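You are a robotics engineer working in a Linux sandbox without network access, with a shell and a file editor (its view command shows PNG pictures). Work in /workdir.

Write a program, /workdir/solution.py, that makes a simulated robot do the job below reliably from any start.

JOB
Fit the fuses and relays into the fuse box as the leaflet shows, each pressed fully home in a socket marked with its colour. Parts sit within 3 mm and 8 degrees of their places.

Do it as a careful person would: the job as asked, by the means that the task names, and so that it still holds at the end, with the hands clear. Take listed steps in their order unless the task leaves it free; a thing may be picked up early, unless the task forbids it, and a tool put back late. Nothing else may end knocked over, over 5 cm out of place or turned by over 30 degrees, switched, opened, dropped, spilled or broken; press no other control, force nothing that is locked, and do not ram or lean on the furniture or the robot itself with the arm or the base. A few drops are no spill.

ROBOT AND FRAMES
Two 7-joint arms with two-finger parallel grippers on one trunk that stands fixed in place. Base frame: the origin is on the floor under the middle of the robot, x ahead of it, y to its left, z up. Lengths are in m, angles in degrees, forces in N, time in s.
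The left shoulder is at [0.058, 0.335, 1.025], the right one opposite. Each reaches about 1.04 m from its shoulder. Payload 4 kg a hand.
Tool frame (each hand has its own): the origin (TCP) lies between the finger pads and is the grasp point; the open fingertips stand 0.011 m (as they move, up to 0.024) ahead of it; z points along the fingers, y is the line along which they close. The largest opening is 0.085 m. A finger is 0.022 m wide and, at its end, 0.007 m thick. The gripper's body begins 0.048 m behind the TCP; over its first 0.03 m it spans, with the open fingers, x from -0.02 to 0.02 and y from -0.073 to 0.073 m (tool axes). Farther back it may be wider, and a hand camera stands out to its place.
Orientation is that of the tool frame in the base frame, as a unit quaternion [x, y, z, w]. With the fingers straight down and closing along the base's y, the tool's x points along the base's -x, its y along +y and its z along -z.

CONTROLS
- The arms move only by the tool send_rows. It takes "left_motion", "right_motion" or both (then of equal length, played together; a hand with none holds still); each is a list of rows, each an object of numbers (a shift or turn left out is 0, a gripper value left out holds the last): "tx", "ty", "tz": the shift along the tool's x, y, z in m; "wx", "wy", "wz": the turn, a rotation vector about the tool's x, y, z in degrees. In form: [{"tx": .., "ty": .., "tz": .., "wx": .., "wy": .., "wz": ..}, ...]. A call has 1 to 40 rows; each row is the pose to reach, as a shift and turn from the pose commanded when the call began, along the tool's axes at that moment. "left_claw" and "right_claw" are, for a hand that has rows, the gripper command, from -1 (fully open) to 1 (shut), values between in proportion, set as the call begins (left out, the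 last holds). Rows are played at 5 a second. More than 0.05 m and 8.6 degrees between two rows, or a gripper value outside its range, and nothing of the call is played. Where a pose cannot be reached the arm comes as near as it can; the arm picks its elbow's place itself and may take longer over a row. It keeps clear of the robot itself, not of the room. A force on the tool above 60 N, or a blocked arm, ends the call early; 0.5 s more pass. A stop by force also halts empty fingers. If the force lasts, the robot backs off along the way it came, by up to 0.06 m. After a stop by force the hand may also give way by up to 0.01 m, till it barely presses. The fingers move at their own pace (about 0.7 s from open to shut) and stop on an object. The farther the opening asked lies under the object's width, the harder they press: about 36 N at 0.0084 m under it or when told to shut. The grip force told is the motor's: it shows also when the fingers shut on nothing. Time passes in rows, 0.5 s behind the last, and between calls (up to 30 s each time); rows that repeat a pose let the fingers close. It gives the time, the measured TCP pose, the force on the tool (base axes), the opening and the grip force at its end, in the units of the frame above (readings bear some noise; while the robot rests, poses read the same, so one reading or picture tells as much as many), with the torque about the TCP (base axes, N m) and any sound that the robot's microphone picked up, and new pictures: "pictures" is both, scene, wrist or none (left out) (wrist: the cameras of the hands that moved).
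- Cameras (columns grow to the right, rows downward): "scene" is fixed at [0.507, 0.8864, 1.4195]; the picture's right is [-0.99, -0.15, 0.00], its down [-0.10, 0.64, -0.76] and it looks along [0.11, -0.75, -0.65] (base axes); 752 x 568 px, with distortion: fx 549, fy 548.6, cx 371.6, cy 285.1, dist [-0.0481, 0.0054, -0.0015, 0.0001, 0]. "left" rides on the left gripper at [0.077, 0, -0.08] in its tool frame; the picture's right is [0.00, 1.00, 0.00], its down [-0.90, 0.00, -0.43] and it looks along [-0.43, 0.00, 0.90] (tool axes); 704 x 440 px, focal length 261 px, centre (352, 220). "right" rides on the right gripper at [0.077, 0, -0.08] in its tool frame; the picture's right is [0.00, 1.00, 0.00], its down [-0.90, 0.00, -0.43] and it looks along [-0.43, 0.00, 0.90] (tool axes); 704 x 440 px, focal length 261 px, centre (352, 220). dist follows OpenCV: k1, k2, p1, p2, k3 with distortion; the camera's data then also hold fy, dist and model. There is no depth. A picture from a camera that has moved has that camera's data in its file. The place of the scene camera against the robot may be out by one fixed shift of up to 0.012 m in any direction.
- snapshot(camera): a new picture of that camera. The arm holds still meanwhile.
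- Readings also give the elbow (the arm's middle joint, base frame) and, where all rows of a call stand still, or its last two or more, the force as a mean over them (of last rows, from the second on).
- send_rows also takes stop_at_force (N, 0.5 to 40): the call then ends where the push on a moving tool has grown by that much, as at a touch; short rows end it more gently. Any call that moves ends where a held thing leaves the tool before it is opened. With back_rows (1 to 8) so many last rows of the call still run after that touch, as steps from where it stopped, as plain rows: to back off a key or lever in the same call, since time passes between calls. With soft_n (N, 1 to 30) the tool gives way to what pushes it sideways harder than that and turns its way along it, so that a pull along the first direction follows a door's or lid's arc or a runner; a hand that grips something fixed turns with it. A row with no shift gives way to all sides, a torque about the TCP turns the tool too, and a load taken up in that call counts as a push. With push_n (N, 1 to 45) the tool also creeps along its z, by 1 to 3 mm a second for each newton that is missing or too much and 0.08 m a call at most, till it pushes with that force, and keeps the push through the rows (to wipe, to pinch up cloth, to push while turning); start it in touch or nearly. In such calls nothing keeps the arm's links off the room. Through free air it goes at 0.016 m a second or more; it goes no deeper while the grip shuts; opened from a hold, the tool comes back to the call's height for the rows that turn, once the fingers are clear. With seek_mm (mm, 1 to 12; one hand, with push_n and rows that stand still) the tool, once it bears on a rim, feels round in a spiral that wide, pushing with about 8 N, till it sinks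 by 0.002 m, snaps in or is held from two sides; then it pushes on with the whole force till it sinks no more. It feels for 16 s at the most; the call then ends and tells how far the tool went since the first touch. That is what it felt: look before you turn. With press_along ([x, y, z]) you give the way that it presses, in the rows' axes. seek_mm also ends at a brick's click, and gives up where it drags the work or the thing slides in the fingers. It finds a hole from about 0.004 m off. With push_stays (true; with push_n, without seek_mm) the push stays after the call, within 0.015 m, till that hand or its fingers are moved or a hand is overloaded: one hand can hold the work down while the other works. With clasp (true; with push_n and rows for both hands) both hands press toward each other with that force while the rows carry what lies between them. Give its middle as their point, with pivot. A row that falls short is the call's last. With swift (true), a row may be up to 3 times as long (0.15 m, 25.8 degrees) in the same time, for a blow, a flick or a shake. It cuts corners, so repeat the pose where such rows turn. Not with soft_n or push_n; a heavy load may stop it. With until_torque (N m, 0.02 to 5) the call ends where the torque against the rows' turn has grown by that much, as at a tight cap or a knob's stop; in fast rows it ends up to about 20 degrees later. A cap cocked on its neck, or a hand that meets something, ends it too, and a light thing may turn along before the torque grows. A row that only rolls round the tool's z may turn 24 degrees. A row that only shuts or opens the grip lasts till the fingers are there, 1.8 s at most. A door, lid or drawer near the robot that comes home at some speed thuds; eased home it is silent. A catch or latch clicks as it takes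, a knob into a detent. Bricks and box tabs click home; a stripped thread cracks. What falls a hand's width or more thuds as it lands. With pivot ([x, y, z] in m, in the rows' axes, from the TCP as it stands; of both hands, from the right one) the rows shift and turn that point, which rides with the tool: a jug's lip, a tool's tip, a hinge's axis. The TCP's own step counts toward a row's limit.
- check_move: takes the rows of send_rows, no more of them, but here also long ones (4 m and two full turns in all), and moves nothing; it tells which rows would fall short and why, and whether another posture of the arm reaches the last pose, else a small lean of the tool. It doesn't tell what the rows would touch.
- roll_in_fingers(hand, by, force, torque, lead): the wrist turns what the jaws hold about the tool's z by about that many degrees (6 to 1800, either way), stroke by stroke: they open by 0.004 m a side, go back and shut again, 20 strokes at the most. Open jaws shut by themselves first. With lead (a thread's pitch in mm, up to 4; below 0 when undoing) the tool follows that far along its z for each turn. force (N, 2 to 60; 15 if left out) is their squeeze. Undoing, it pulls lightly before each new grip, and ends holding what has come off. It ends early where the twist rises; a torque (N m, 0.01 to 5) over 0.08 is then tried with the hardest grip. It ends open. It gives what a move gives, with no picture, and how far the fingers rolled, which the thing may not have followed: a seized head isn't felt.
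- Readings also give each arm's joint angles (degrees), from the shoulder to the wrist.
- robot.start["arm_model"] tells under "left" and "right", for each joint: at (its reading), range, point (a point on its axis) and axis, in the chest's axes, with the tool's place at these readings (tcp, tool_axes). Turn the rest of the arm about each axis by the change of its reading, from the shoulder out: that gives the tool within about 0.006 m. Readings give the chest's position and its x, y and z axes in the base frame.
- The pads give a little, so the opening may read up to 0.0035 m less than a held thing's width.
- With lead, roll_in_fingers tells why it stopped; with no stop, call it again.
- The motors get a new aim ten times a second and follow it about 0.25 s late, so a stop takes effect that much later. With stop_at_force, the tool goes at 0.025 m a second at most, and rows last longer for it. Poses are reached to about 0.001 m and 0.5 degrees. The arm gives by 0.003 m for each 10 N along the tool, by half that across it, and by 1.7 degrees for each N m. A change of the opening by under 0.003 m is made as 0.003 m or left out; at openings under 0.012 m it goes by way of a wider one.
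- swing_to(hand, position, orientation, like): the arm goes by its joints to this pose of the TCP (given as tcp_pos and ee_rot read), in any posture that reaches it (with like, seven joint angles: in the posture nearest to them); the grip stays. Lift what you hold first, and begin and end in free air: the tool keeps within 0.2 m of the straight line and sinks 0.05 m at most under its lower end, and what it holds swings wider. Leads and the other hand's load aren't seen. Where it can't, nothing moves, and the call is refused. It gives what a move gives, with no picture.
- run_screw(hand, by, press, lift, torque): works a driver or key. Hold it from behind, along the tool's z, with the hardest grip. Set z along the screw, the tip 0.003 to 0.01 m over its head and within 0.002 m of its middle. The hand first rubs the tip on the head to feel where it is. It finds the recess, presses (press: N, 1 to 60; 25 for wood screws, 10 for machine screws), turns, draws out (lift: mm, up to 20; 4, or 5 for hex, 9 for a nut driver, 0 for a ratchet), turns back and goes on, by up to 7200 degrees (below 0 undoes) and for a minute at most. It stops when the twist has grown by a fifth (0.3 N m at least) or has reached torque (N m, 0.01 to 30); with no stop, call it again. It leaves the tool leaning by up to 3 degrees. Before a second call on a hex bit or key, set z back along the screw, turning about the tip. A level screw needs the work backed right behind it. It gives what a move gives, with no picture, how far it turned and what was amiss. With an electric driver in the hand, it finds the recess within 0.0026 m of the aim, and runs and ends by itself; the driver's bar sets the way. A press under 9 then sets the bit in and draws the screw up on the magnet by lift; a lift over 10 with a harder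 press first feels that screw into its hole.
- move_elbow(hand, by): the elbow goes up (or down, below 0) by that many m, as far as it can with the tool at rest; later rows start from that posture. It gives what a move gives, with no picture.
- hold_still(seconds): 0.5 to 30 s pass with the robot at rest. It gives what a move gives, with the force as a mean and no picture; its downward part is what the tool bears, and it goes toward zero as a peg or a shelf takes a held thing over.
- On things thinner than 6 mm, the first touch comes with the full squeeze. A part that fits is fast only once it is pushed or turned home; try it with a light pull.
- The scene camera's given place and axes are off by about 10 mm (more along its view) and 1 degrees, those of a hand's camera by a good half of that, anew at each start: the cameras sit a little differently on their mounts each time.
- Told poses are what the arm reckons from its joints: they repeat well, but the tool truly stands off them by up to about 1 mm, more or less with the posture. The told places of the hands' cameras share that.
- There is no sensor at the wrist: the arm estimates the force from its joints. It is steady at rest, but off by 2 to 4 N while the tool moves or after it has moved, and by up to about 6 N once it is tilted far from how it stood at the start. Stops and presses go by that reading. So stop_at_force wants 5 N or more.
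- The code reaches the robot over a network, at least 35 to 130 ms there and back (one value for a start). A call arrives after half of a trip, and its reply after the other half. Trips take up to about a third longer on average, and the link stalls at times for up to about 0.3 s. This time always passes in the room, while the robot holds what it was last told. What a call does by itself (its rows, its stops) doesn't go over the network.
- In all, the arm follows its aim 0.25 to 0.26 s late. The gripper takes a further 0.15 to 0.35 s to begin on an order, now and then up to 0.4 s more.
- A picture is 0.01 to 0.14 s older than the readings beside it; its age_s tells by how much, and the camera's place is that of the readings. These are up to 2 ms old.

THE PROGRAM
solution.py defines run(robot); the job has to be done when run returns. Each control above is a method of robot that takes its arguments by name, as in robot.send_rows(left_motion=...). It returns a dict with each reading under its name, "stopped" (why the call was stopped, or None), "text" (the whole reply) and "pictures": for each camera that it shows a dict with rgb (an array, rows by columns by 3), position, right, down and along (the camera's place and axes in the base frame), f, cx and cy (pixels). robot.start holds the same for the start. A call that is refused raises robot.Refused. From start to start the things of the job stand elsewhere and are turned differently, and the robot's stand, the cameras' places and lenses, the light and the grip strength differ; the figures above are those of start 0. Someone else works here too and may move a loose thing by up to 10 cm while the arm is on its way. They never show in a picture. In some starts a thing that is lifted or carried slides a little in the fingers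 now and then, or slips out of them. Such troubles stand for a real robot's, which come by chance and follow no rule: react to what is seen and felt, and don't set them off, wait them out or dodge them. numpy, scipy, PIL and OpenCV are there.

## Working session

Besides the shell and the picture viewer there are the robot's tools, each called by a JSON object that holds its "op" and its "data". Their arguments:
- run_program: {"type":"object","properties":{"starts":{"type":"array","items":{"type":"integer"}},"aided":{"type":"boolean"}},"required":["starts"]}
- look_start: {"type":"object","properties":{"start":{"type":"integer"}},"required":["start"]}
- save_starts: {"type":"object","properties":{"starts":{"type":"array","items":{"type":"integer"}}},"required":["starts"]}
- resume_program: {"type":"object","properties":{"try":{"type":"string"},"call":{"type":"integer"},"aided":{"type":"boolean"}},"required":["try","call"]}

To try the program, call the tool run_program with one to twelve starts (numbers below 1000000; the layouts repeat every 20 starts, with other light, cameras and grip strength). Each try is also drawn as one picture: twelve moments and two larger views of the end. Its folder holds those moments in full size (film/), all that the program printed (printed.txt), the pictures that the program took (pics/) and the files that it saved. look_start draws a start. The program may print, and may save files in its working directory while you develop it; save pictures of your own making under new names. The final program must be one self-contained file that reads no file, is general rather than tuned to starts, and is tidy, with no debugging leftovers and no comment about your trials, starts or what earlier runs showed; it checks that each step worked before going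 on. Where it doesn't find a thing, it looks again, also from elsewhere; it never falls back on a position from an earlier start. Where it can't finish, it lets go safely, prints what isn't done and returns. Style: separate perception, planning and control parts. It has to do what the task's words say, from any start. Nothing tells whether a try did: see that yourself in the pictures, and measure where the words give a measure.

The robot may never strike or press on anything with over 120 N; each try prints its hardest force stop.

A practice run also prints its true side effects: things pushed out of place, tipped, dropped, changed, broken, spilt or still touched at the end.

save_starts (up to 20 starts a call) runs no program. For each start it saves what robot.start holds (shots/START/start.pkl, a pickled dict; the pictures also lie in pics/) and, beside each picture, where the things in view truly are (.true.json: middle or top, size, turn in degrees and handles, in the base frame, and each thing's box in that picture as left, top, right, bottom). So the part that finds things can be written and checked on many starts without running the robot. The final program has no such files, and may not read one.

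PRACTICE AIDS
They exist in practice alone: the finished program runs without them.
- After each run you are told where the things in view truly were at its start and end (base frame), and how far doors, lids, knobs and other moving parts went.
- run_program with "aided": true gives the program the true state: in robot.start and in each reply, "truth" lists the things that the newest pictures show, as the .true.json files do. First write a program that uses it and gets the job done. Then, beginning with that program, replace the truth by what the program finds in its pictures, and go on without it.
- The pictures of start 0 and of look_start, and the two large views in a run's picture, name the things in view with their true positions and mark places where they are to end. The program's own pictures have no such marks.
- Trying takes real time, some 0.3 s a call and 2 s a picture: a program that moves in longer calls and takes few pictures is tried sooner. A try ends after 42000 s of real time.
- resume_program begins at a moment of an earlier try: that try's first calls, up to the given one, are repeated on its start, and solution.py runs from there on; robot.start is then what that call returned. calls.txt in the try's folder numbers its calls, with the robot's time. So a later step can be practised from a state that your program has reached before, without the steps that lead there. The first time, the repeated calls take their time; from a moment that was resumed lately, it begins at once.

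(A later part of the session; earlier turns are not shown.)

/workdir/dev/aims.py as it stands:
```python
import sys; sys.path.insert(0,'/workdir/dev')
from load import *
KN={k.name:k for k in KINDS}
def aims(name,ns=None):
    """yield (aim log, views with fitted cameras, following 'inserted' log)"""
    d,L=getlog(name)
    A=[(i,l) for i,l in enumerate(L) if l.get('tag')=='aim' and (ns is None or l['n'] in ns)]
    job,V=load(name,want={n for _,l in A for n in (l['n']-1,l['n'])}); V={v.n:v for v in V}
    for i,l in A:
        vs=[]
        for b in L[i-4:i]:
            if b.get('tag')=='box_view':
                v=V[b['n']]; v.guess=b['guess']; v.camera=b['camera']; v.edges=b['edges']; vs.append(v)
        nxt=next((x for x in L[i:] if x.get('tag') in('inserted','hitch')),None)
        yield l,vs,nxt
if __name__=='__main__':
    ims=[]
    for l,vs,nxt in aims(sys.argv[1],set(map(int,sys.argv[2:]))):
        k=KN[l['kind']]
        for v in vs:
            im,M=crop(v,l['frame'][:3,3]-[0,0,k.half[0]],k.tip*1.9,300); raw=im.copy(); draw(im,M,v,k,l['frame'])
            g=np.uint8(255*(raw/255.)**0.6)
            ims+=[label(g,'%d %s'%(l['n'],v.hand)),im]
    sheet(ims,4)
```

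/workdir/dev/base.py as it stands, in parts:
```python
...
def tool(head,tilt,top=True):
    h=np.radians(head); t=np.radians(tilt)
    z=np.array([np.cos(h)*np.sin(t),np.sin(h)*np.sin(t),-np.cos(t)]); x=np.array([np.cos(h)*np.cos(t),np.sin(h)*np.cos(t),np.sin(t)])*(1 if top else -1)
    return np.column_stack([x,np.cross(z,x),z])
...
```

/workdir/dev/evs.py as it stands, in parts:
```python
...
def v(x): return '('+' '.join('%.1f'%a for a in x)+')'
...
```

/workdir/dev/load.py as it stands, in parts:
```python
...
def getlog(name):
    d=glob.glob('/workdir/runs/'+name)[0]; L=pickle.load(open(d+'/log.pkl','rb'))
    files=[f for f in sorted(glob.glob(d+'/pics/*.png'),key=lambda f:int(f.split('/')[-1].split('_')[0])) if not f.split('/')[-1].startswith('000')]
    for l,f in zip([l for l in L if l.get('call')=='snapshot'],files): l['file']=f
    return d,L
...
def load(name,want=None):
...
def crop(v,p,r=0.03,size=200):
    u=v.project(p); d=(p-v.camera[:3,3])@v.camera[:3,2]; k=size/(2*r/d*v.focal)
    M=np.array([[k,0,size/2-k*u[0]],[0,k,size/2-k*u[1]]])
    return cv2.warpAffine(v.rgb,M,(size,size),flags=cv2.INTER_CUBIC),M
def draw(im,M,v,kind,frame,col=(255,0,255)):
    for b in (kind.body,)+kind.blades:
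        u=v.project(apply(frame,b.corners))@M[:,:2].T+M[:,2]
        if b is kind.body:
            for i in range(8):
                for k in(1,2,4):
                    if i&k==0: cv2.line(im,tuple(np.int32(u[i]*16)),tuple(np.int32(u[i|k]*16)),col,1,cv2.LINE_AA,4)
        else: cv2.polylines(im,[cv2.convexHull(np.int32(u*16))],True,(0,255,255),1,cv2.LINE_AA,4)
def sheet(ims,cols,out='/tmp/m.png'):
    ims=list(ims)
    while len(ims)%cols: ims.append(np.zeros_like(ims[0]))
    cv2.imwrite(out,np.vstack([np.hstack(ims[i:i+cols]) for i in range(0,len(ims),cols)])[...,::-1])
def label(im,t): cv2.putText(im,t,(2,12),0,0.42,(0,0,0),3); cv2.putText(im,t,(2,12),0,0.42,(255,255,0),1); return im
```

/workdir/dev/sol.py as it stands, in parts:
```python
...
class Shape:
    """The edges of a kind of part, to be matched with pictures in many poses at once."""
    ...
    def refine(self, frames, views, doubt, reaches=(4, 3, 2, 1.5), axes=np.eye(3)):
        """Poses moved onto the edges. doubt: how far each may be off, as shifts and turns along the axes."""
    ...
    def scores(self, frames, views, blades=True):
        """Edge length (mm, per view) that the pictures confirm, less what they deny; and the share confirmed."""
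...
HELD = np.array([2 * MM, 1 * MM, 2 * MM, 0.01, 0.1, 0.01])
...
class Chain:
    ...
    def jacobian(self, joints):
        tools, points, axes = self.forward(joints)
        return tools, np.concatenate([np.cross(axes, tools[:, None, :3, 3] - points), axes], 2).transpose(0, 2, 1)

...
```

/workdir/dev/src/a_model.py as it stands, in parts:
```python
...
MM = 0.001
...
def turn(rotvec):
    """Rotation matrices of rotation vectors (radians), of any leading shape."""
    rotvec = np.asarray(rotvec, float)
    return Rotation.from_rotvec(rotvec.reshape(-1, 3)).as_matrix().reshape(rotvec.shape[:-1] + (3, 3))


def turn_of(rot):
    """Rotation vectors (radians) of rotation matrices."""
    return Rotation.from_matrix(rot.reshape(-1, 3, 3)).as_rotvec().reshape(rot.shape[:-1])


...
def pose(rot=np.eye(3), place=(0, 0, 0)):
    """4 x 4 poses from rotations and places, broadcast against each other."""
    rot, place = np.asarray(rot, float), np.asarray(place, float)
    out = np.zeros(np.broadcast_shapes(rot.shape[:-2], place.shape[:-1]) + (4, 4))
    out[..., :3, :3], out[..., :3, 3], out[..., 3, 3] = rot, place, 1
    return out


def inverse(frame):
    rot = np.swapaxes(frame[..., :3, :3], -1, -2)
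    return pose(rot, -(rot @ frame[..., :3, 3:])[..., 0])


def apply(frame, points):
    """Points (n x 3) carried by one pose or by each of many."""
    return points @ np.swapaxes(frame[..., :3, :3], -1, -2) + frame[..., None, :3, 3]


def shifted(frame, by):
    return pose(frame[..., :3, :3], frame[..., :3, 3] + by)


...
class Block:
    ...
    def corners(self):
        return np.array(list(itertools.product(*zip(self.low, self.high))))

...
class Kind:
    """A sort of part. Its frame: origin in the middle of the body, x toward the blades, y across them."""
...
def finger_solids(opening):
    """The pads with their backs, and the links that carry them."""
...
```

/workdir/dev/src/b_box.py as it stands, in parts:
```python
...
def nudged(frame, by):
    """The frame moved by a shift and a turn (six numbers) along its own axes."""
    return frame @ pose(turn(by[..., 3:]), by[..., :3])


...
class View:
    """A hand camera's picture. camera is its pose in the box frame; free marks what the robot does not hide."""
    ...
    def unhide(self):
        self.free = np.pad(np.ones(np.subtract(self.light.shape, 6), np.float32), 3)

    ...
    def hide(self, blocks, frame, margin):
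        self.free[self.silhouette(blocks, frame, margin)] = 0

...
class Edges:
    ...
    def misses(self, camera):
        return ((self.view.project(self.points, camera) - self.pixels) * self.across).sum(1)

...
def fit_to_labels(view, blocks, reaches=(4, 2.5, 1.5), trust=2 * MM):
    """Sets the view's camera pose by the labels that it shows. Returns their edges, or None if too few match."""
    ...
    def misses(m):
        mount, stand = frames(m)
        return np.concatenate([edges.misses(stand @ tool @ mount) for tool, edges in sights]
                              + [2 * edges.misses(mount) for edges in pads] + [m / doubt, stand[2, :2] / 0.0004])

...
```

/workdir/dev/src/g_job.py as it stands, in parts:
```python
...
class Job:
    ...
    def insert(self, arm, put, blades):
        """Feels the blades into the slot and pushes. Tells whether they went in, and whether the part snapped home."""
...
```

```bash
cd /workdir && cat > /tmp/d.py <<'E'
import sys; sys.path.insert(0,'/workdir/dev')
from aims import *
from evs import v as fv
A=list(aims('012_start0'))
pickle.dump([(l,[(x.hand,x.rgb,x.focal,x.centre,x.camera,x.guess,x.edges) for x in vs],n) for l,vs,n in A],open('/tmp/aims.pkl','wb'))
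def held(kind,guess,tool,opening,views,doubt,blades):
    pads, links = finger_solids(opening)
    for view in views:
        view.unhide()
        side = apply(inverse(tool), view.camera[None, :3, 3])[0, 1]
        if abs(side) > opening / 2:
            view.hide([solid for solid in pads + links if solid.corners[:, 1].mean() * side > 0], tool, 1)
    shape=Shape(kind if blades else Kind(kind.name,kind.body,(),kind.nubs,kind.collar,kind.turns))
    axes, steps = tool[:3, :3], np.linspace(-2 * MM, 2 * MM, 3)
    shifts = np.array(list(itertools.product(steps, [0.0], steps))) @ axes.T
    frames=shape.refine(shifted(guess,shifts),views,doubt,(3,2,1.5,1.5),axes); sc,sh=shape.scores(frames,views); b=sc.argmax()
    return frames[b],sh[b]
last=None
for l,vs,nxt in A:
    k=KN[l['kind']]; own=[x for x in vs if x.hand==l['hand']][0]; D=own.camera@inverse(own.guess); tool=D@l['tool']
    first=last is None or l['n']-last>10; last=l['n']
    if first: grip=inverse(l['guess'])@l['tool']; print()
    guess=tool@inverse(grip); s='%d %s '%(l['n'],k.name[0])
    for doubt,bl in ((HELD,False),(np.array([2e-3,0.5e-3,2e-3,0.005,0.02,0.005]),False)):
        f,sh=held(k,guess,tool,l['opening'],[x for x in vs if x.edges],doubt,bl); d=inverse(guess)@f; tip=apply(d,np.array([[k.tip,0,0]]))[0]-[k.tip,0,0]
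        s+='| %.2f tip%s r%.1f '%(sh,fv(tip*1e3),np.degrees(turn_of(d[:3,:3]))[1])
    e=apply(l['frame'],np.array([[k.tip,0,0]]))[0]-apply(f,np.array([[k.tip,0,0]]))[0]
    print(s,'old-new',fv(e*1e3),nxt.get('entered'),nxt.get('snapped'),fv(nxt['miss']) if 'miss' in nxt else '')
E
python3 /tmp/d.py | head -64
```

```text
1301 l | 0.54 tip(2.0 -0.2 -0.6) r-4.5 | 0.52 tip(0.3 -0.2 -0.1) r-0.0  old-new (-0.4 0.3 -0.1) True True (0.2 -0.2 0.7)

1343 l | 0.76 tip(-0.7 -0.1 -0.7) r1.8 | 0.74 tip(-0.5 -0.1 -0.2) r0.2  old-new (0.2 0.0 -0.1) True True (-0.1 0.1 1.1)

1382 l | 0.51 tip(0.4 -0.1 -0.1) r-0.1 | 0.51 tip(0.4 -0.1 -0.2) r-0.0  old-new (-2.6 -2.3 -2.0) True True (0.6 -1.8 -0.7)

1407 l | 0.62 tip(-0.3 0.7 -1.1) r1.6 | 0.59 tip(0.7 -0.1 -1.5) r0.0  old-new (-0.3 0.7 0.1) True True (0.3 -0.3 0.2)

1450 f | 0.63 tip(-0.0 0.3 1.1) r-3.1 | 0.60 tip(0.0 0.2 0.5) r-0.2  old-new (0.1 -0.5 0.0) False False (-0.2 4.3 2.9)
1457 f | 0.62 tip(-2.9 0.1 1.3) r-2.9 | 0.60 tip(-2.9 0.0 0.7) r-0.3  old-new (0.3 -0.4 -0.0) False False (-0.5 4.1 5.8)
1464 f | 0.62 tip(-2.9 0.1 1.2) r-2.3 | 0.61 tip(-2.9 0.0 0.7) r-0.2  old-new (0.2 -1.0 -0.0) False False (-0.7 1.2 6.7)
1471 f | 0.61 tip(-3.0 -0.1 0.1) r0.2 | 0.61 tip(-3.0 -0.0 0.2) r0.0  old-new (0.3 0.4 0.1) False False (0.3 -0.8 5.9)

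1505 f | 0.64 tip(0.0 -0.8 0.1) r-1.4 | 0.62 tip(0.1 -0.5 -0.2) r-0.2  old-new (2.0 0.8 0.0) False False (0.9 0.5 6.2)
1512 f | 0.60 tip(-0.0 -0.8 0.4) r-2.4 | 0.57 tip(0.0 -0.5 -0.1) r-0.2  old-new (-0.3 -0.3 -0.0) True True (0.2 0.3 0.1)

1566 f | 0.60 tip(0.8 -1.3 0.7) r-1.0 | 0.47 tip(0.7 0.1 0.6) r-0.1  old-new (0.9 0.2 0.1) None None 

1617 f | 0.61 tip(0.6 1.1 1.1) r-0.7 | 0.53 tip(0.6 0.3 1.0) r-0.1  old-new (1.0 0.2 -0.0) False False (-0.3 -4.5 8.2)
1624 f | 0.58 tip(0.5 0.9 1.4) r-2.0 | 0.53 tip(0.5 0.3 1.1) r-0.2  old-new (1.1 0.8 0.0) None None 

1678 f | 0.54 tip(1.1 -0.0 1.0) r-0.3 | 0.54 tip(1.1 -0.0 0.8) r-0.0  old-new (2.1 -0.0 -0.0) False False (0.5 -1.0 6.3)
1685 f | 0.49 tip(1.1 -0.1 1.2) r-0.8 | 0.49 tip(1.1 -0.1 1.0) r-0.1  old-new (2.3 0.2 0.1) False False (0.4 -0.1 6.5)
1692 f | 0.51 tip(1.2 -0.0 1.0) r-0.2 | 0.50 tip(1.2 -0.0 1.0) r-0.0  old-new (1.2 7.6 1.2) True False (0.0 0.7 0.2)

1771 f | 0.64 tip(0.0 0.9 0.7) r-3.0 | 0.57 tip(0.1 0.5 -0.1) r-0.3  old-new (0.9 -1.1 0.2) False False (-3.4 -3.8 15.3)
1778 f | 0.63 tip(-0.1 0.9 1.7) r-6.0 | 0.55 tip(0.4 0.2 4.0) r0.4  old-new (1.3 2.2 0.6) False False (-2.2 -5.3 14.5)
1785 f | 0.64 tip(0.0 0.8 0.9) r-4.6 | 0.55 tip(0.2 0.5 -0.5) r-0.3  old-new (1.0 -1.1 0.1) False False (-2.9 -4.2 14.9)
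1792 f | 0.67 tip(-0.0 0.9 0.9) r-4.2 | 0.57 tip(0.0 0.6 -0.1) r-0.5  old-new (0.9 -1.7 0.1) False False (-2.4 -5.1 14.3)

1838 f | 0.36 tip(-3.3 -0.4 -0.2) r-2.1 | 0.35 tip(-3.2 -0.1 -0.4) r-0.1  old-new (2.2 3.0 -6.3) False False (1.3 0.9 12.8)
1845 f | 0.42 tip(1.0 0.4 -3.1) r-2.2 | 0.40 tip(1.1 0.3 -3.7) r-0.1  old-new (2.2 -0.2 -1.1) False False (1.4 0.7 14.9)
1852 f | 0.41 tip(0.6 0.0 -3.3) r-1.7 | 0.40 tip(0.7 -0.0 -3.7) r-0.1  old-new (2.7 -1.6 -1.2) False False (1.7 -0.7 14.0)
1859 f | 0.42 tip(-1.2 -0.6 -1.5) r-2.7 | 0.39 tip(-0.7 0.5 1.4) r0.1  old-new (2.1 4.7 -1.2) False False (-3.0 -3.3 8.2)

1908 f | 0.65 tip(-0.4 0.2 0.5) r-3.5 | 0.62 tip(-0.2 0.1 -0.4) r-0.4  old-new (2.2 -1.0 0.2) False False (-1.6 -1.8 14.3)
1915 f | 0.58 tip(-0.3 -0.1 0.5) r-3.0 | 0.58 tip(-0.1 0.1 -0.4) r-0.2  old-new (0.1 -1.4 0.1) False False (-2.9 -2.6 13.7)
1922 f | 0.60 tip(-0.3 -0.2 0.2) r-2.4 | 0.61 tip(-0.2 -0.2 -0.5) r-0.3  old-new (0.3 -1.5 0.1) False False (-2.8 -3.3 13.4)
1929 f | 0.62 tip(-0.2 -0.1 1.8) r-4.8 | 0.57 tip(0.0 0.1 0.3) r-0.3  old-new (0.1 -0.4 0.1) False False (-2.4 -3.8 14.7)

1978 f | 0.61 tip(-0.4 -0.6 1.8) r-5.3 | 0.57 tip(0.0 -0.4 0.2) r-0.3  old-new (4.2 -2.1 0.6) None None 

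2022 f | 0.51 tip(-1.7 1.0 2.6) r-3.6 | 0.50 tip(-0.2 -0.2 0.7) r-0.2  old-new (2.8 0.3 -0.1) False False (1.5 1.9 26.2)
2029 f | 0.59 tip(-0.6 1.1 2.3) r-5.5 | 0.49 tip(-0.2 -0.1 0.4) r-0.1  old-new (1.2 0.1 0.0) False False (1.2 2.0 26.3)
2036 f | 0.51 tip(-3.0 -0.3 3.8) r-4.7 | 0.50 tip(-0.2 -0.1 0.3) r0.0  old-new (1.2 -2.3 -0.6) False False (3.0 0.9 22.8)
2043 f | 0.51 tip(-0.7 -0.2 2.7) r-6.7 | 0.51 tip(-0.2 -0.2 0.3) r0.1  old-new (1.2 -1.6 -0.1) False False (4.1 2.7 24.9)

2094 f | 0.62 tip(-0.4 0.3 0.3) r-2.9 | 0.61 tip(-0.5 0.2 -0.5) r-0.2  old-new (5.1 -0.2 -0.0) False False (0.4 -1.1 6.4)
2101 f | 0.59 tip(-0.4 0.2 -0.1) r-2.2 | 0.57 tip(-0.3 0.1 -0.7) r-0.3  old-new (5.3 -0.6 -1.7) True False (0.1 2.2 2.7)

2149 f | 0.65 tip(-0.2 0.2 -1.2) r0.9 | 0.64 tip(-0.2 0.1 -1.0) r0.1  old-new (4.6 8.3 1.9) False False (0.3 -0.4 5.2)
2156 f | 0.63 tip(-0.3 0.1 0.3) r-2.5 | 0.62 tip(-0.0 0.1 -0.5) r-0.0  old-new (3.0 12.3 0.3) False False (-0.0 0.5 7.8)
2163 f | 0.43 tip(-1.6 0.1 1.5) r1.9 | 0.41 tip(1.3 -0.0 -1.5) r0.0  old-new (-2.6 0.6 -1.3) True True (1.0 1.3 -1.3)

2218 f | 0.60 tip(0.3 0.5 0.5) r-3.1 | 0.57 tip(0.2 0.3 -0.1) r-0.1  old-new (1.1 -1.6 -1.6) True True (1.4 -0.8 -0.6)

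2260 f | 0.61 tip(0.6 -0.8 0.7) r-1.0 | 0.59 tip(0.6 -0.5 0.6) r-0.2  old-new (2.1 -0.0 0.0) False False (0.1 0.5 7.1)
2267 f | 0.65 tip(0.4 -0.8 1.6) r-4.0 | 0.58 tip(0.4 -0.5 0.8) r-0.4  old-new (-0.3 -1.2 0.1) False False (0.8 0.5 6.3)
2274 f | 0.57 tip(0.2 -0.7 2.4) r-6.6 | 0.50 tip(-0.0 -0.4 0.2) r0.1  old-new (-0.5 -2.1 -0.5) False False (0.6 1.2 5.5)
2281 f | 0.50 tip(2.5 -0.3 1.4) r-6.3 | 0.46 tip(2.4 -0.2 -0.9) r0.1  old-new (-0.5 -4.9 1.7) False False (0.0 -0.2 5.3)

2319 f | 0.64 tip(0.2 0.2 1.5) r-2.4 | 0.62 tip(0.2 0.2 1.0) r-0.2  old-new (4.8 -0.4 -0.0) False False (0.4 -0.2 6.9)
2326 f | 0.56 tip(0.1 -0.6 1.3) r-1.8 | 0.52 tip(0.1 -0.0 0.9) r-0.1  old-new (0.8 -6.0 -1.6) True False (-0.4 0.9 0.8)
```

```bash
cd /workdir && cat > /tmp/d2.py <<'E'
import sys; sys.path.insert(0,'/workdir/dev')
from aims import *
from evs import v as fv
A=pickle.load(open('/tmp/aims.pkl','rb')); last=None; ims=[]
for l,raw,nxt in A:
    first=last is None or l['n']-last>10; last=l['n']
    if not first or l['kind']!='fuse': continue
    vs=[]
    for h,rgb,f,c,cam,g,e in raw:
        x=View(dict(rgb=rgb,f=f,cx=c[0]+.5,cy=c[1]+.5),cam); x.hand=h; x.guess=g; vs.append(x)
    k=KN[l['kind']]; own=[x for x in vs if x.hand==l['hand']][0]; D=own.camera@inverse(own.guess); tool=D@l['tool']; guess=D@l['guess']
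    shape=Shape(Kind(k.name,k.body,(),k.nubs,k.collar,k.turns)); axes=tool[:3,:3]; s='%d '%l['n']
    for some in ([vs[0]],[vs[1]],vs):
        shifts = np.array(list(itertools.product([-.001,0,.001], [-.001,0,.001], [-.001,0,.001]))) @ axes.T
        fr=shape.refine(shifted(guess,shifts),some,np.array([1e-3,1e-3,1e-3,0.005,0.01,0.005]),(3,2,1.5,1.5),axes); sc,sh=shape.scores(fr,some); f=fr[sc.argmax()]
        s+='| %.2f %s '%(sh[sc.argmax()],fv((f-guess)[:3,3]*1e3))
    print(s,'tool y in part',fv((inverse(guess)@tool)[1,:4]*[1,1,1,1e3]))
    if l['n'] in(1505,1771,2260,2319):
        for x in vs:
            im,M=crop(x,f[:3,3]-[0,0,0.003],0.019,300); g=np.uint8(255*(im/255.)**0.6); g2=g.copy(); draw(g2,M,x,k,f); ims+=[label(g,str(l['n'])),g2]
sheet(ims,4)
E
python3 /tmp/d2.py
```

```text
1450 | 0.56 (0.7 -1.6 -0.3) | 0.63 (-0.1 -1.0 1.1) | 0.62 (0.5 -0.5 0.0)  tool y in part (0.0 1.0 -0.0 0.6)
1505 | 0.56 (-1.6 1.5 0.3) | 0.69 (-1.3 -0.3 0.8) | 0.65 (-1.0 0.3 -0.0)  tool y in part (-0.0 1.0 -0.0 -1.0)
1566 | 0.49 (-1.4 -1.3 -1.0) | 0.68 (-1.8 -0.9 -0.2) | 0.61 (-1.5 -0.5 -0.8)  tool y in part (0.0 1.0 -0.0 -1.7)
1617 | 0.51 (0.8 1.5 0.1) | 0.69 (1.0 -1.3 0.3) | 0.62 (1.3 -0.9 -0.6)  tool y in part (0.0 1.0 -0.0 1.4)
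1678 | 0.56 (-1.9 -1.1 -1.3) | 0.65 (-2.3 -0.9 -0.5) | 0.65 (-2.1 -0.6 -1.1)  tool y in part (0.0 1.0 -0.0 -1.9)
1771 | 0.56 (0.7 -1.5 -0.2) | 0.67 (1.1 -0.5 1.0) | 0.62 (1.0 0.2 -0.1)  tool y in part (0.0 1.0 0.0 1.5)
1838 | 0.28 (0.5 0.1 -1.4) | 0.39 (1.1 1.5 1.3) | 0.32 (0.7 1.0 1.8)  tool y in part (0.0 1.0 0.0 0.6)
1908 | 0.59 (0.5 -1.4 -0.3) | 0.62 (-0.2 -0.1 1.5) | 0.63 (0.4 0.6 0.2)  tool y in part (-0.0 1.0 0.0 0.1)
1978 | 0.57 (-0.7 -1.5 -0.3) | 0.53 (-1.2 -0.4 0.9) | 0.58 (-0.7 0.1 0.0)  tool y in part (0.0 1.0 -0.0 -0.8)
2022 | 0.56 (1.3 -1.4 -0.2) | 0.53 (0.9 -0.3 1.4) | 0.58 (1.3 0.5 0.2)  tool y in part (-0.0 1.0 -0.0 1.1)
2094 | 0.51 (0.2 1.4 0.7) | 0.65 (-0.6 -0.3 1.6) | 0.61 (0.1 0.6 0.5)  tool y in part (0.0 1.0 0.0 0.6)
2149 | 0.59 (1.2 -1.5 -0.4) | 0.65 (0.9 1.4 -0.4) | 0.65 (0.2 1.0 0.2)  tool y in part (-0.0 1.0 -0.0 0.9)
2218 | 0.71 (-1.1 0.8 0.6) | 0.48 (-0.8 1.5 -0.8) | 0.60 (-0.9 -0.1 -0.2)  tool y in part (0.0 1.0 0.0 0.6)
2260 | 0.52 (-1.5 1.5 0.1) | 0.64 (-1.0 -0.9 0.1) | 0.60 (-0.8 -0.5 -0.6)  tool y in part (0.0 1.0 -0.0 -0.9)
2319 | 0.54 (0.7 -1.5 -0.4) | 0.67 (0.4 -1.2 0.3) | 0.64 (0.4 -1.0 -0.2)  tool y in part (-0.0 1.0 0.0 0.3)
2386 | 0.39 (-1.4 1.4 0.5) | 0.61 (-0.8 -0.9 0.4) | 0.50 (-0.7 0.6 -1.8)  tool y in part (-0.0 1.0 -0.0 -0.7)
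2447 | 0.50 (1.3 -0.6 -0.5) | 0.61 (1.2 -0.7 1.3) | 0.56 (1.7 0.6 -0.1)  tool y in part (-0.0 1.0 0.0 2.4)
2496 | 0.50 (0.9 1.4 0.4) | 0.67 (0.6 -1.0 1.2) | 0.61 (0.9 -0.0 -0.1)  tool y in part (-0.0 1.0 0.0 1.7)
```

View /tmp/m.png

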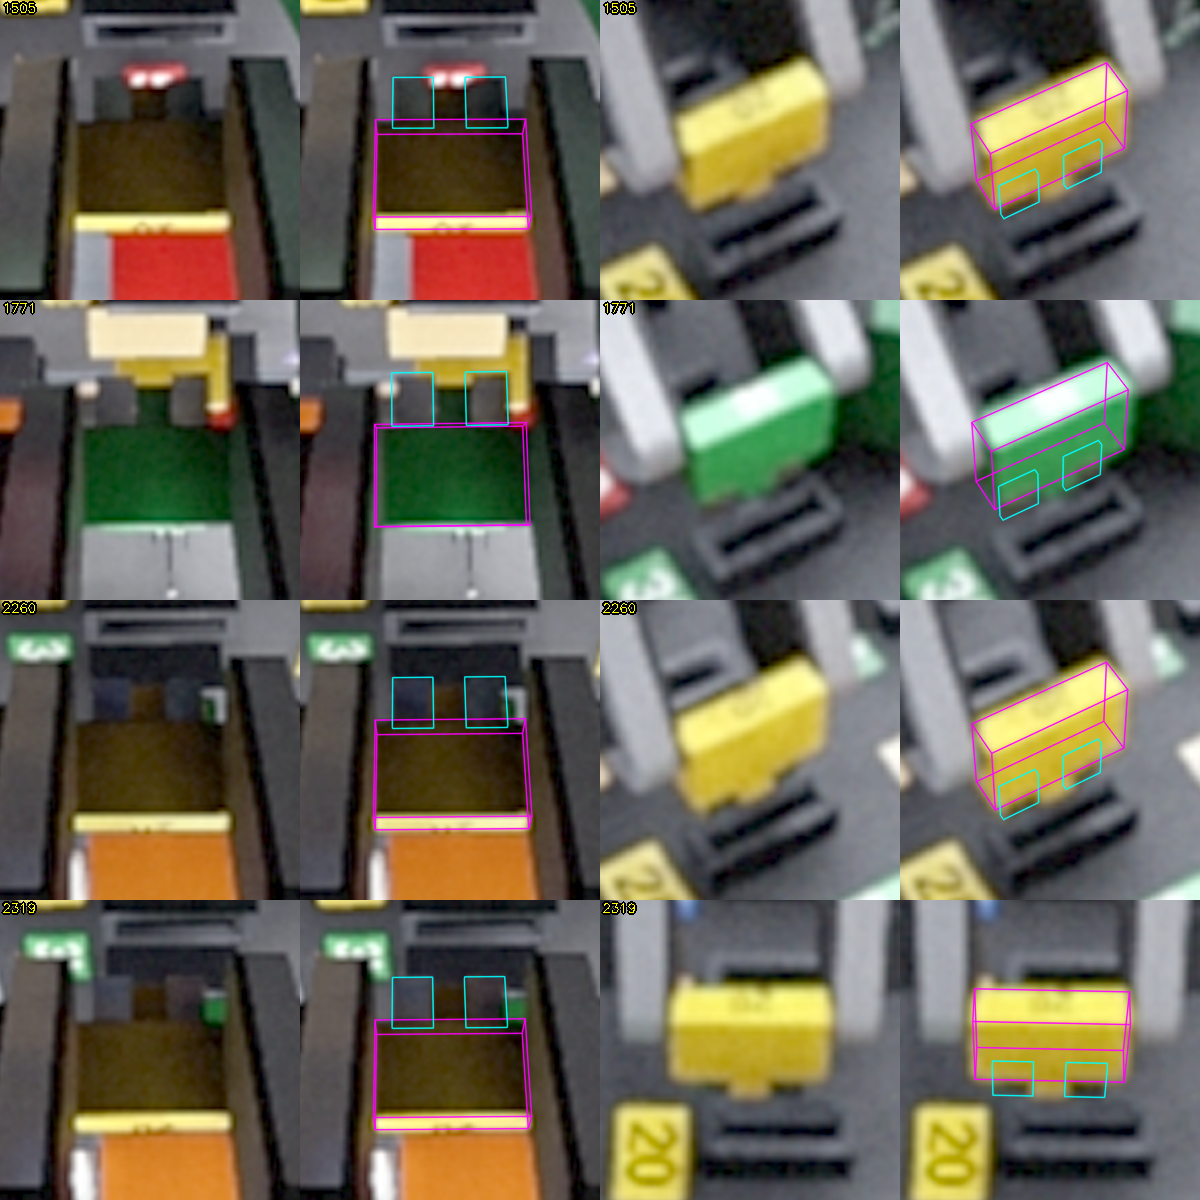

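```bash
cd /workdir && python3 dev/show.py 012_start0 1549 1560 | cut -c1-200;  python3 dev/show.py 012_start0 1664 1672 | cut -c1-200
```

```text
1549 send_ l 3 t 2451.4 [565.1 394.2 780.4] F [0.6 2.  0.3] w 19.0 q [ -34   56  -48   92 -132  -55   90] {}  
1550 send_ l 4 t 2452.9 [566.5 395.5 770. ] F [-0.5  1.5  1.5] w 19.0 q [ -34   57  -47   92 -131  -54   90] {'stop_at_force': 6}  
   # laid {'off': '[1.  0.7 1. ]', 'force': '[-0.5  1.5  1.5]', 'opening': 0.019}
1551 send_ l 3 t 2454.6 [566.5 395.4 769.9] F [-0.6  1.6  1.5] w 26.9 q [ -34   57  -47   92 -131  -54   90] {'left_claw': 0.37}  
1552 send_ l 4 t 2456.0 [566.1 395.  810.2] F [-0.2  1.1 -0.6] w 26.9 q [ -35   54  -50   90 -134  -59   92] {}  
   # plan {'what': 'fit', 'part': 'tan fuse', 'hand': 'left', 'pick': 'T[-133.1  307.1  -17.4]', 'put': 'T[-4.3 40.8 29.7]', 'merit': np.float64(0.6691)}
1553 check left 11 every row is in reach
1554 send_ l 10 t 2459.0 [554.7 376.2 805.5] F [3.2 3.7 1.5] w 26.9 q [ 27  54   0 115 -92 -60  11] {'left_claw': 0.37}  
1555 snap left
   # hover {'kind': 'fuse', 'colour': 'tan', 'old': 'T[-124.9  320.6  -36.3]', 'frame': 'T[-124.6  320.1  -36.3]', 'share': np.float64(0.7008), 'moved': '(np.float64(0.5732622083435231), np.float64(0.
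1556 send_ l 3 t 2460.5 [554.6 377.4 788.4] F [3.4 2.4 2.5] w 26.9 q [ 27  57   0 114 -91 -60   9] {'left_claw': 0.37}  
1557 send_ l 6 t 2462.3 [554.2 376.5 766. ] F [1.5 1.1 4.2] w 27.2 q [ 28  60   1 114 -90 -59   6] {'stop_at_force': 10}  
   # lowered {'off': '[-0.5 -0.   0.2]', 'force': '[1.5 1.1 4.2]'}
1558 send_ l 3 t 2464.2 [553.1 377.2 766.1] F [-0.7  1.6  4.2] w 19.0 q [ 28  60   1 114 -90 -59   6] {'left_claw': 1.0}  
   # shut {'opening': 0.019, 'width': np.float64(0.019)}
1559 send_ l 4 t 2465.6 [554.5 376.4 805.3] F [2.6 2.1 0.1] w 19.0 q [ 27  54   1 115 -92 -59  11] {}  
1560 check left 15 every row is in reach
1664 snap left
   # hover {'kind': 'fuse', 'colour': 'tan', 'old': 'T[-126.2  322.9  -36. ]', 'frame': 'T[-126.6  318.4  -36. ]', 'share': np.float64(0.6759), 'moved': '(np.float64(4.549497652877836), np.float64(0.0
   # plan {'what': 'fit', 'part': 'tan fuse', 'hand': 'left', 'pick': 'T[-135.1  304.4  -16.9]', 'put': 'T[-4.3 40.5 30.9]', 'merit': np.float64(0.7186)}
1665 check left 4 every row is in reach
1666 send_ l 3 t 2599.8 [552.9 374.2 806.6] F [2.3 2.6 1.6] w 26.9 q [ 20  54 -10 114 -91 -65  12] {'left_claw': 0.37}  
1667 snap left
   # hover {'kind': 'fuse', 'colour': 'tan', 'old': 'T[-126.6  318.4  -36. ]', 'frame': 'T[-126.5  318.2  -36. ]', 'share': np.float64(0.689), 'moved': '(np.float64(0.1788712952727816), np.float64(0.1
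1668 send_ l 3 t 2601.3 [552.7 374.6 788.7] F [3.3 1.4 1.6] w 26.9 q [ 20  56  -9 114 -90 -65  10] {'left_claw': 0.37}  
1669 send_ l 6 t 2603.2 [552.4 374.1 766.6] F [2.9 1.5 3.3] w 26.9 q [ 20  60  -9 113 -88 -66   8] {'stop_at_force': 10}  
   # lowered {'off': '[-0.3  0.   0.4]', 'force': '[2.9 1.5 3.3]'}
1670 send_ l 3 t 2605.2 [550.9 375.1 766.7] F [0.3 1.9 5.9] w 19.0 q [ 20  60  -9 113 -89 -66   9] {'left_claw': 1.0}  
   # shut {'opening': 0.019, 'width': np.float64(0.019)}
1671 send_ l 4 t 2606.7 [552.5 373.9 806.2] F [ 3.6  1.3 -0.5] w 19.0 q [ 20  54 -10 114 -92 -66  13] {}  
1672 check left 15 every row is in reach
```

```bash
cd /workdir && cat > /tmp/d3.py <<'E'
import sys; sys.path.insert(0,'/workdir/dev')
from evs import *
d,L=getlog('012_start0'); job,_=load('012_start0',want=[])
arms={a.hand:a for a in job.arms}
for l in L:
    if l.get('call') in('send_rows','swing_to'):
        for a in job.arms:
            if a.hand+'_motion' in l['args'] or l['args'].get('hand')==a.hand: a.reading=l['reply']
    if l.get('tag')=='box_view' and l['edges'] and l['hand']=='left':
        D=l['camera']@inverse(l['guess']); p=np.array([[-0.02,0,0.0]]); a=arms['left']
        k=np.round(np.degrees(a.joints)).astype(int)
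        if l['n'] in(1300,1342,1406,1449,1504,1565,1616,1770,1907,2042,2155,2266,2446,2495): print(l['n'],k,v((apply(D,p)-p)[0]*1e3),v(np.degrees(turn_of(D[:3,:3]))))
    if l.get('tag')=='survey' and 1635<l['n']<1662: print('  survey',l['hand'],np.round(np.degrees(arms[l['hand']].joints)).astype(int),v(l['camera'][:3,3]*1e3))
    if l.get('tag')=='calib': print('  calib',l['hand'],np.round(np.degrees(arms[l['hand']].joints)).astype(int))
E
python3 /tmp/d3.py
```

```text
  calib left [ 39  40  13  90   9  29 -38]
  calib left [ 49  47  23  83   5  38 -58]
  calib left [ 65  45  41 110  16  -1 -58]
  calib left [ 12  52 -21  66  16  57   7]
  calib left [-10  52 -40  79  16  43  46]
  calib left [-36  70 -62  95  13  20  68]
  calib right [ 51  49  17  72   5  42 -44]
  calib right [ 56  58  25  59   1  55 -65]
  calib right [ 71  51  37  92  15  16 -66]
  calib right [ 29  59 -11  47   9  66   3]
  calib right [ 10  53 -29  68   7  44  41]
  calib right [-18  66 -55  93   6  10  64]
1300 [ 20  59  18  57 -50  68 -80] (0.1 0.7 0.2) (0.1 -0.2 0.1)
1342 [-24  67 -28  96 -77  51 157] (-0.9 1.6 -0.4) (0.4 0.1 0.2)
1406 [   4   59    3  116 -121   75  175] (-1.1 1.4 0.1) (0.5 0.0 0.2)
1449 [ 16  58  19  62 -51  68 -73] (-0.0 1.2 -0.5) (-0.1 -0.1 -0.0)
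1504 [ -15   76  -71   61 -137  -63   57] (-2.0 1.1 -0.3) (0.0 0.1 -0.1)
1565 [ -16   70  -59   61 -152  -60   66] (-1.9 1.7 -0.4) (0.1 0.1 -0.2)
1616 [ -17   72  -64   62 -146  -61   63] (-2.7 1.4 -1.3) (0.1 0.1 -0.2)
  survey left [ -25   35  -52  118 -105  -35  102] (-103.3 190.1 199.0)
  survey left [ -22   56  -54   78 -116  -49  134] (95.0 221.5 196.7)
  survey left [ -38   58  -58   76 -118  -49  151] (94.9 369.9 199.3)
  survey left [ -53   38  -58  117 -111  -29  130] (-103.9 349.4 198.7)
  survey left [ -74   51  -66  105 -119  -38  162] (-105.4 511.8 197.1)
  survey left [ -51   63  -63   70 -121  -52  170] (76.3 509.0 197.6)
1770 [ -29   87  -84   63 -140  -63   70] (-2.7 0.3 -0.6) (-0.2 0.1 -0.2)
1907 [ -25   87  -92   63 -121  -71   56] (-3.4 1.1 -0.9) (0.1 0.2 -0.1)
2042 [ -20   86  -97   61 -110  -78   50] (-4.2 0.7 -0.6) (-0.1 0.2 -0.1)
2155 [ -31   99 -106   62 -116  -77   64] (-4.0 0.4 -0.9) (0.0 0.0 0.1)
2266 [ 25  56  36  76 -64  71 -60] (-2.4 0.7 0.3) (-0.0 -0.1 -0.0)
2446 [  0  51  -1  76 -36  57 -70] (-2.3 0.4 -0.5) (0.0 -0.0 0.1)
2495 [ -3  51  -4  77 -33  57 -70] (-2.7 0.7 -0.1) (-0.1 -0.0 0.0)
```

```bash
cd /workdir && cat > /tmp/d4.py <<'E'
import sys; sys.path.insert(0,'/workdir/dev')
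from evs import *
d,L=getlog('012_start0')
want={l['n'] for l in L if l.get('tag') in('calib','box_view') and l['n']<1630}
job,V=load('012_start0',want=want); V={x.n:x for x in V}; arms={a.hand:a for a in job.arms}; S={'left':[],'right':[]}
for l in L:
    if l.get('call') in('send_rows','swing_to'):
        for a in job.arms:
            if a.hand+'_motion' in l['args'] or l['args'].get('hand')==a.hand: a.reading=l['reply']
    if l.get('tag') in('calib','box_view') and l['n'] in want:
        x=V[l['n']]; a=arms[l['hand']]; e=fit_to_labels(x,job.standing,(5,3,2,1.5))
        if e and len(e.points)>90: S[a.hand].append((l['n'],a.told,a.joints,e,x.camera))
for h,a in arms.items():
    base0=a.chain.base; a.chain.base=np.eye(4); J=[a.chain.jacobian(s[2][None])[1][0] for s in S[h]]
    def cam(m,i):
        t=S[h][i][1]; d=J[i]@m[12:]; t=pose(turn(d[3:])@t[:3,:3],t[:3,3]+d[:3])
        return nudged(np.eye(4),m[6:12])@base0@t@nudged(a.mount,m[:6])
    for name,sig,train in (('none/all',1e-6,range(len(J))),('offs/all',0.004,range(len(J))),('offs/calib',0.004,range(6))):
        doubt=np.r_[[0.0005]*3,[0.005]*3,[0.03]*3,[0.02]*3,[sig]*7]
        f=lambda m: np.concatenate([S[h][i][3].misses(cam(m,i))*0.2 for i in train]+[m/doubt*0.5])
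        m=least_squares(f,np.zeros(19),x_scale=doubt).x; p=np.array([[-0.02,0,0.]])
        E=np.array([(apply(S[h][i][4]@inverse(cam(m,i)),p)-p)[0] for i in range(len(J))])*1e3
        print(h,name,'offs deg',np.degrees(m[12:]).round(2).tolist(),'\n   ',np.linalg.norm(E,axis=1).round(1))
E
python3 /tmp/d4.py
```

```text
left none/all offs deg [-0.0, -0.0, 0.0, -0.0, -0.0, -0.0, 0.0] 
    [0.6 0.4 0.8 0.3 0.1 0.4 1.2 0.9 0.7 0.7 0.8 0.9 0.9 0.8 1.2 1.2 1.1 1.9 1.3]
left offs/all offs deg [0.01, -0.08, 0.03, 0.03, -0.03, -0.16, 0.05] 
    [0.2 0.2 0.2 0.1 0.3 0.4 0.5 0.7 0.2 0.7 0.2 0.2 0.4 0.2 0.5 0.2 0.6 0.7 0.2]
left offs/calib offs deg [0.0, -0.03, -0.0, -0.06, -0.02, -0.08, -0.0] 
    [0.1 0.1 0.1 0.1 0.2 0.1 0.9 0.9 0.7 0.8 0.5 0.6 0.8 0.4 0.8 0.6 0.6 1.4 0.8]
right none/all offs deg [0.0, 0.0, -0.0, 0.0, -0.0, 0.0, 0.0] 
    [0.1 0.4 0.1 0.5 0.6 0.4 0.4 0.5 0.2 0.4 0.2 0.3 0.3 0.4 0.2 0.5 0.9]
right offs/all offs deg [-0.0, 0.1, -0.01, 0.0, -0.02, -0.01, 0.02] 
    [0.1 0.3 0.2 0.3 0.5 0.4 0.4 0.4 0.2 0.4 0.3 0.3 0.3 0.3 0.2 0.5 0.9]
right offs/calib offs deg [0.01, 0.09, 0.03, 0.04, -0.0, -0.1, 0.01] 
    [0.2 0.2 0.1 0.2 0.3 0.2 0.4 0.4 0.7 0.9 0.7 0.9 0.8 0.8 0.3 0.7 1. ]
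```

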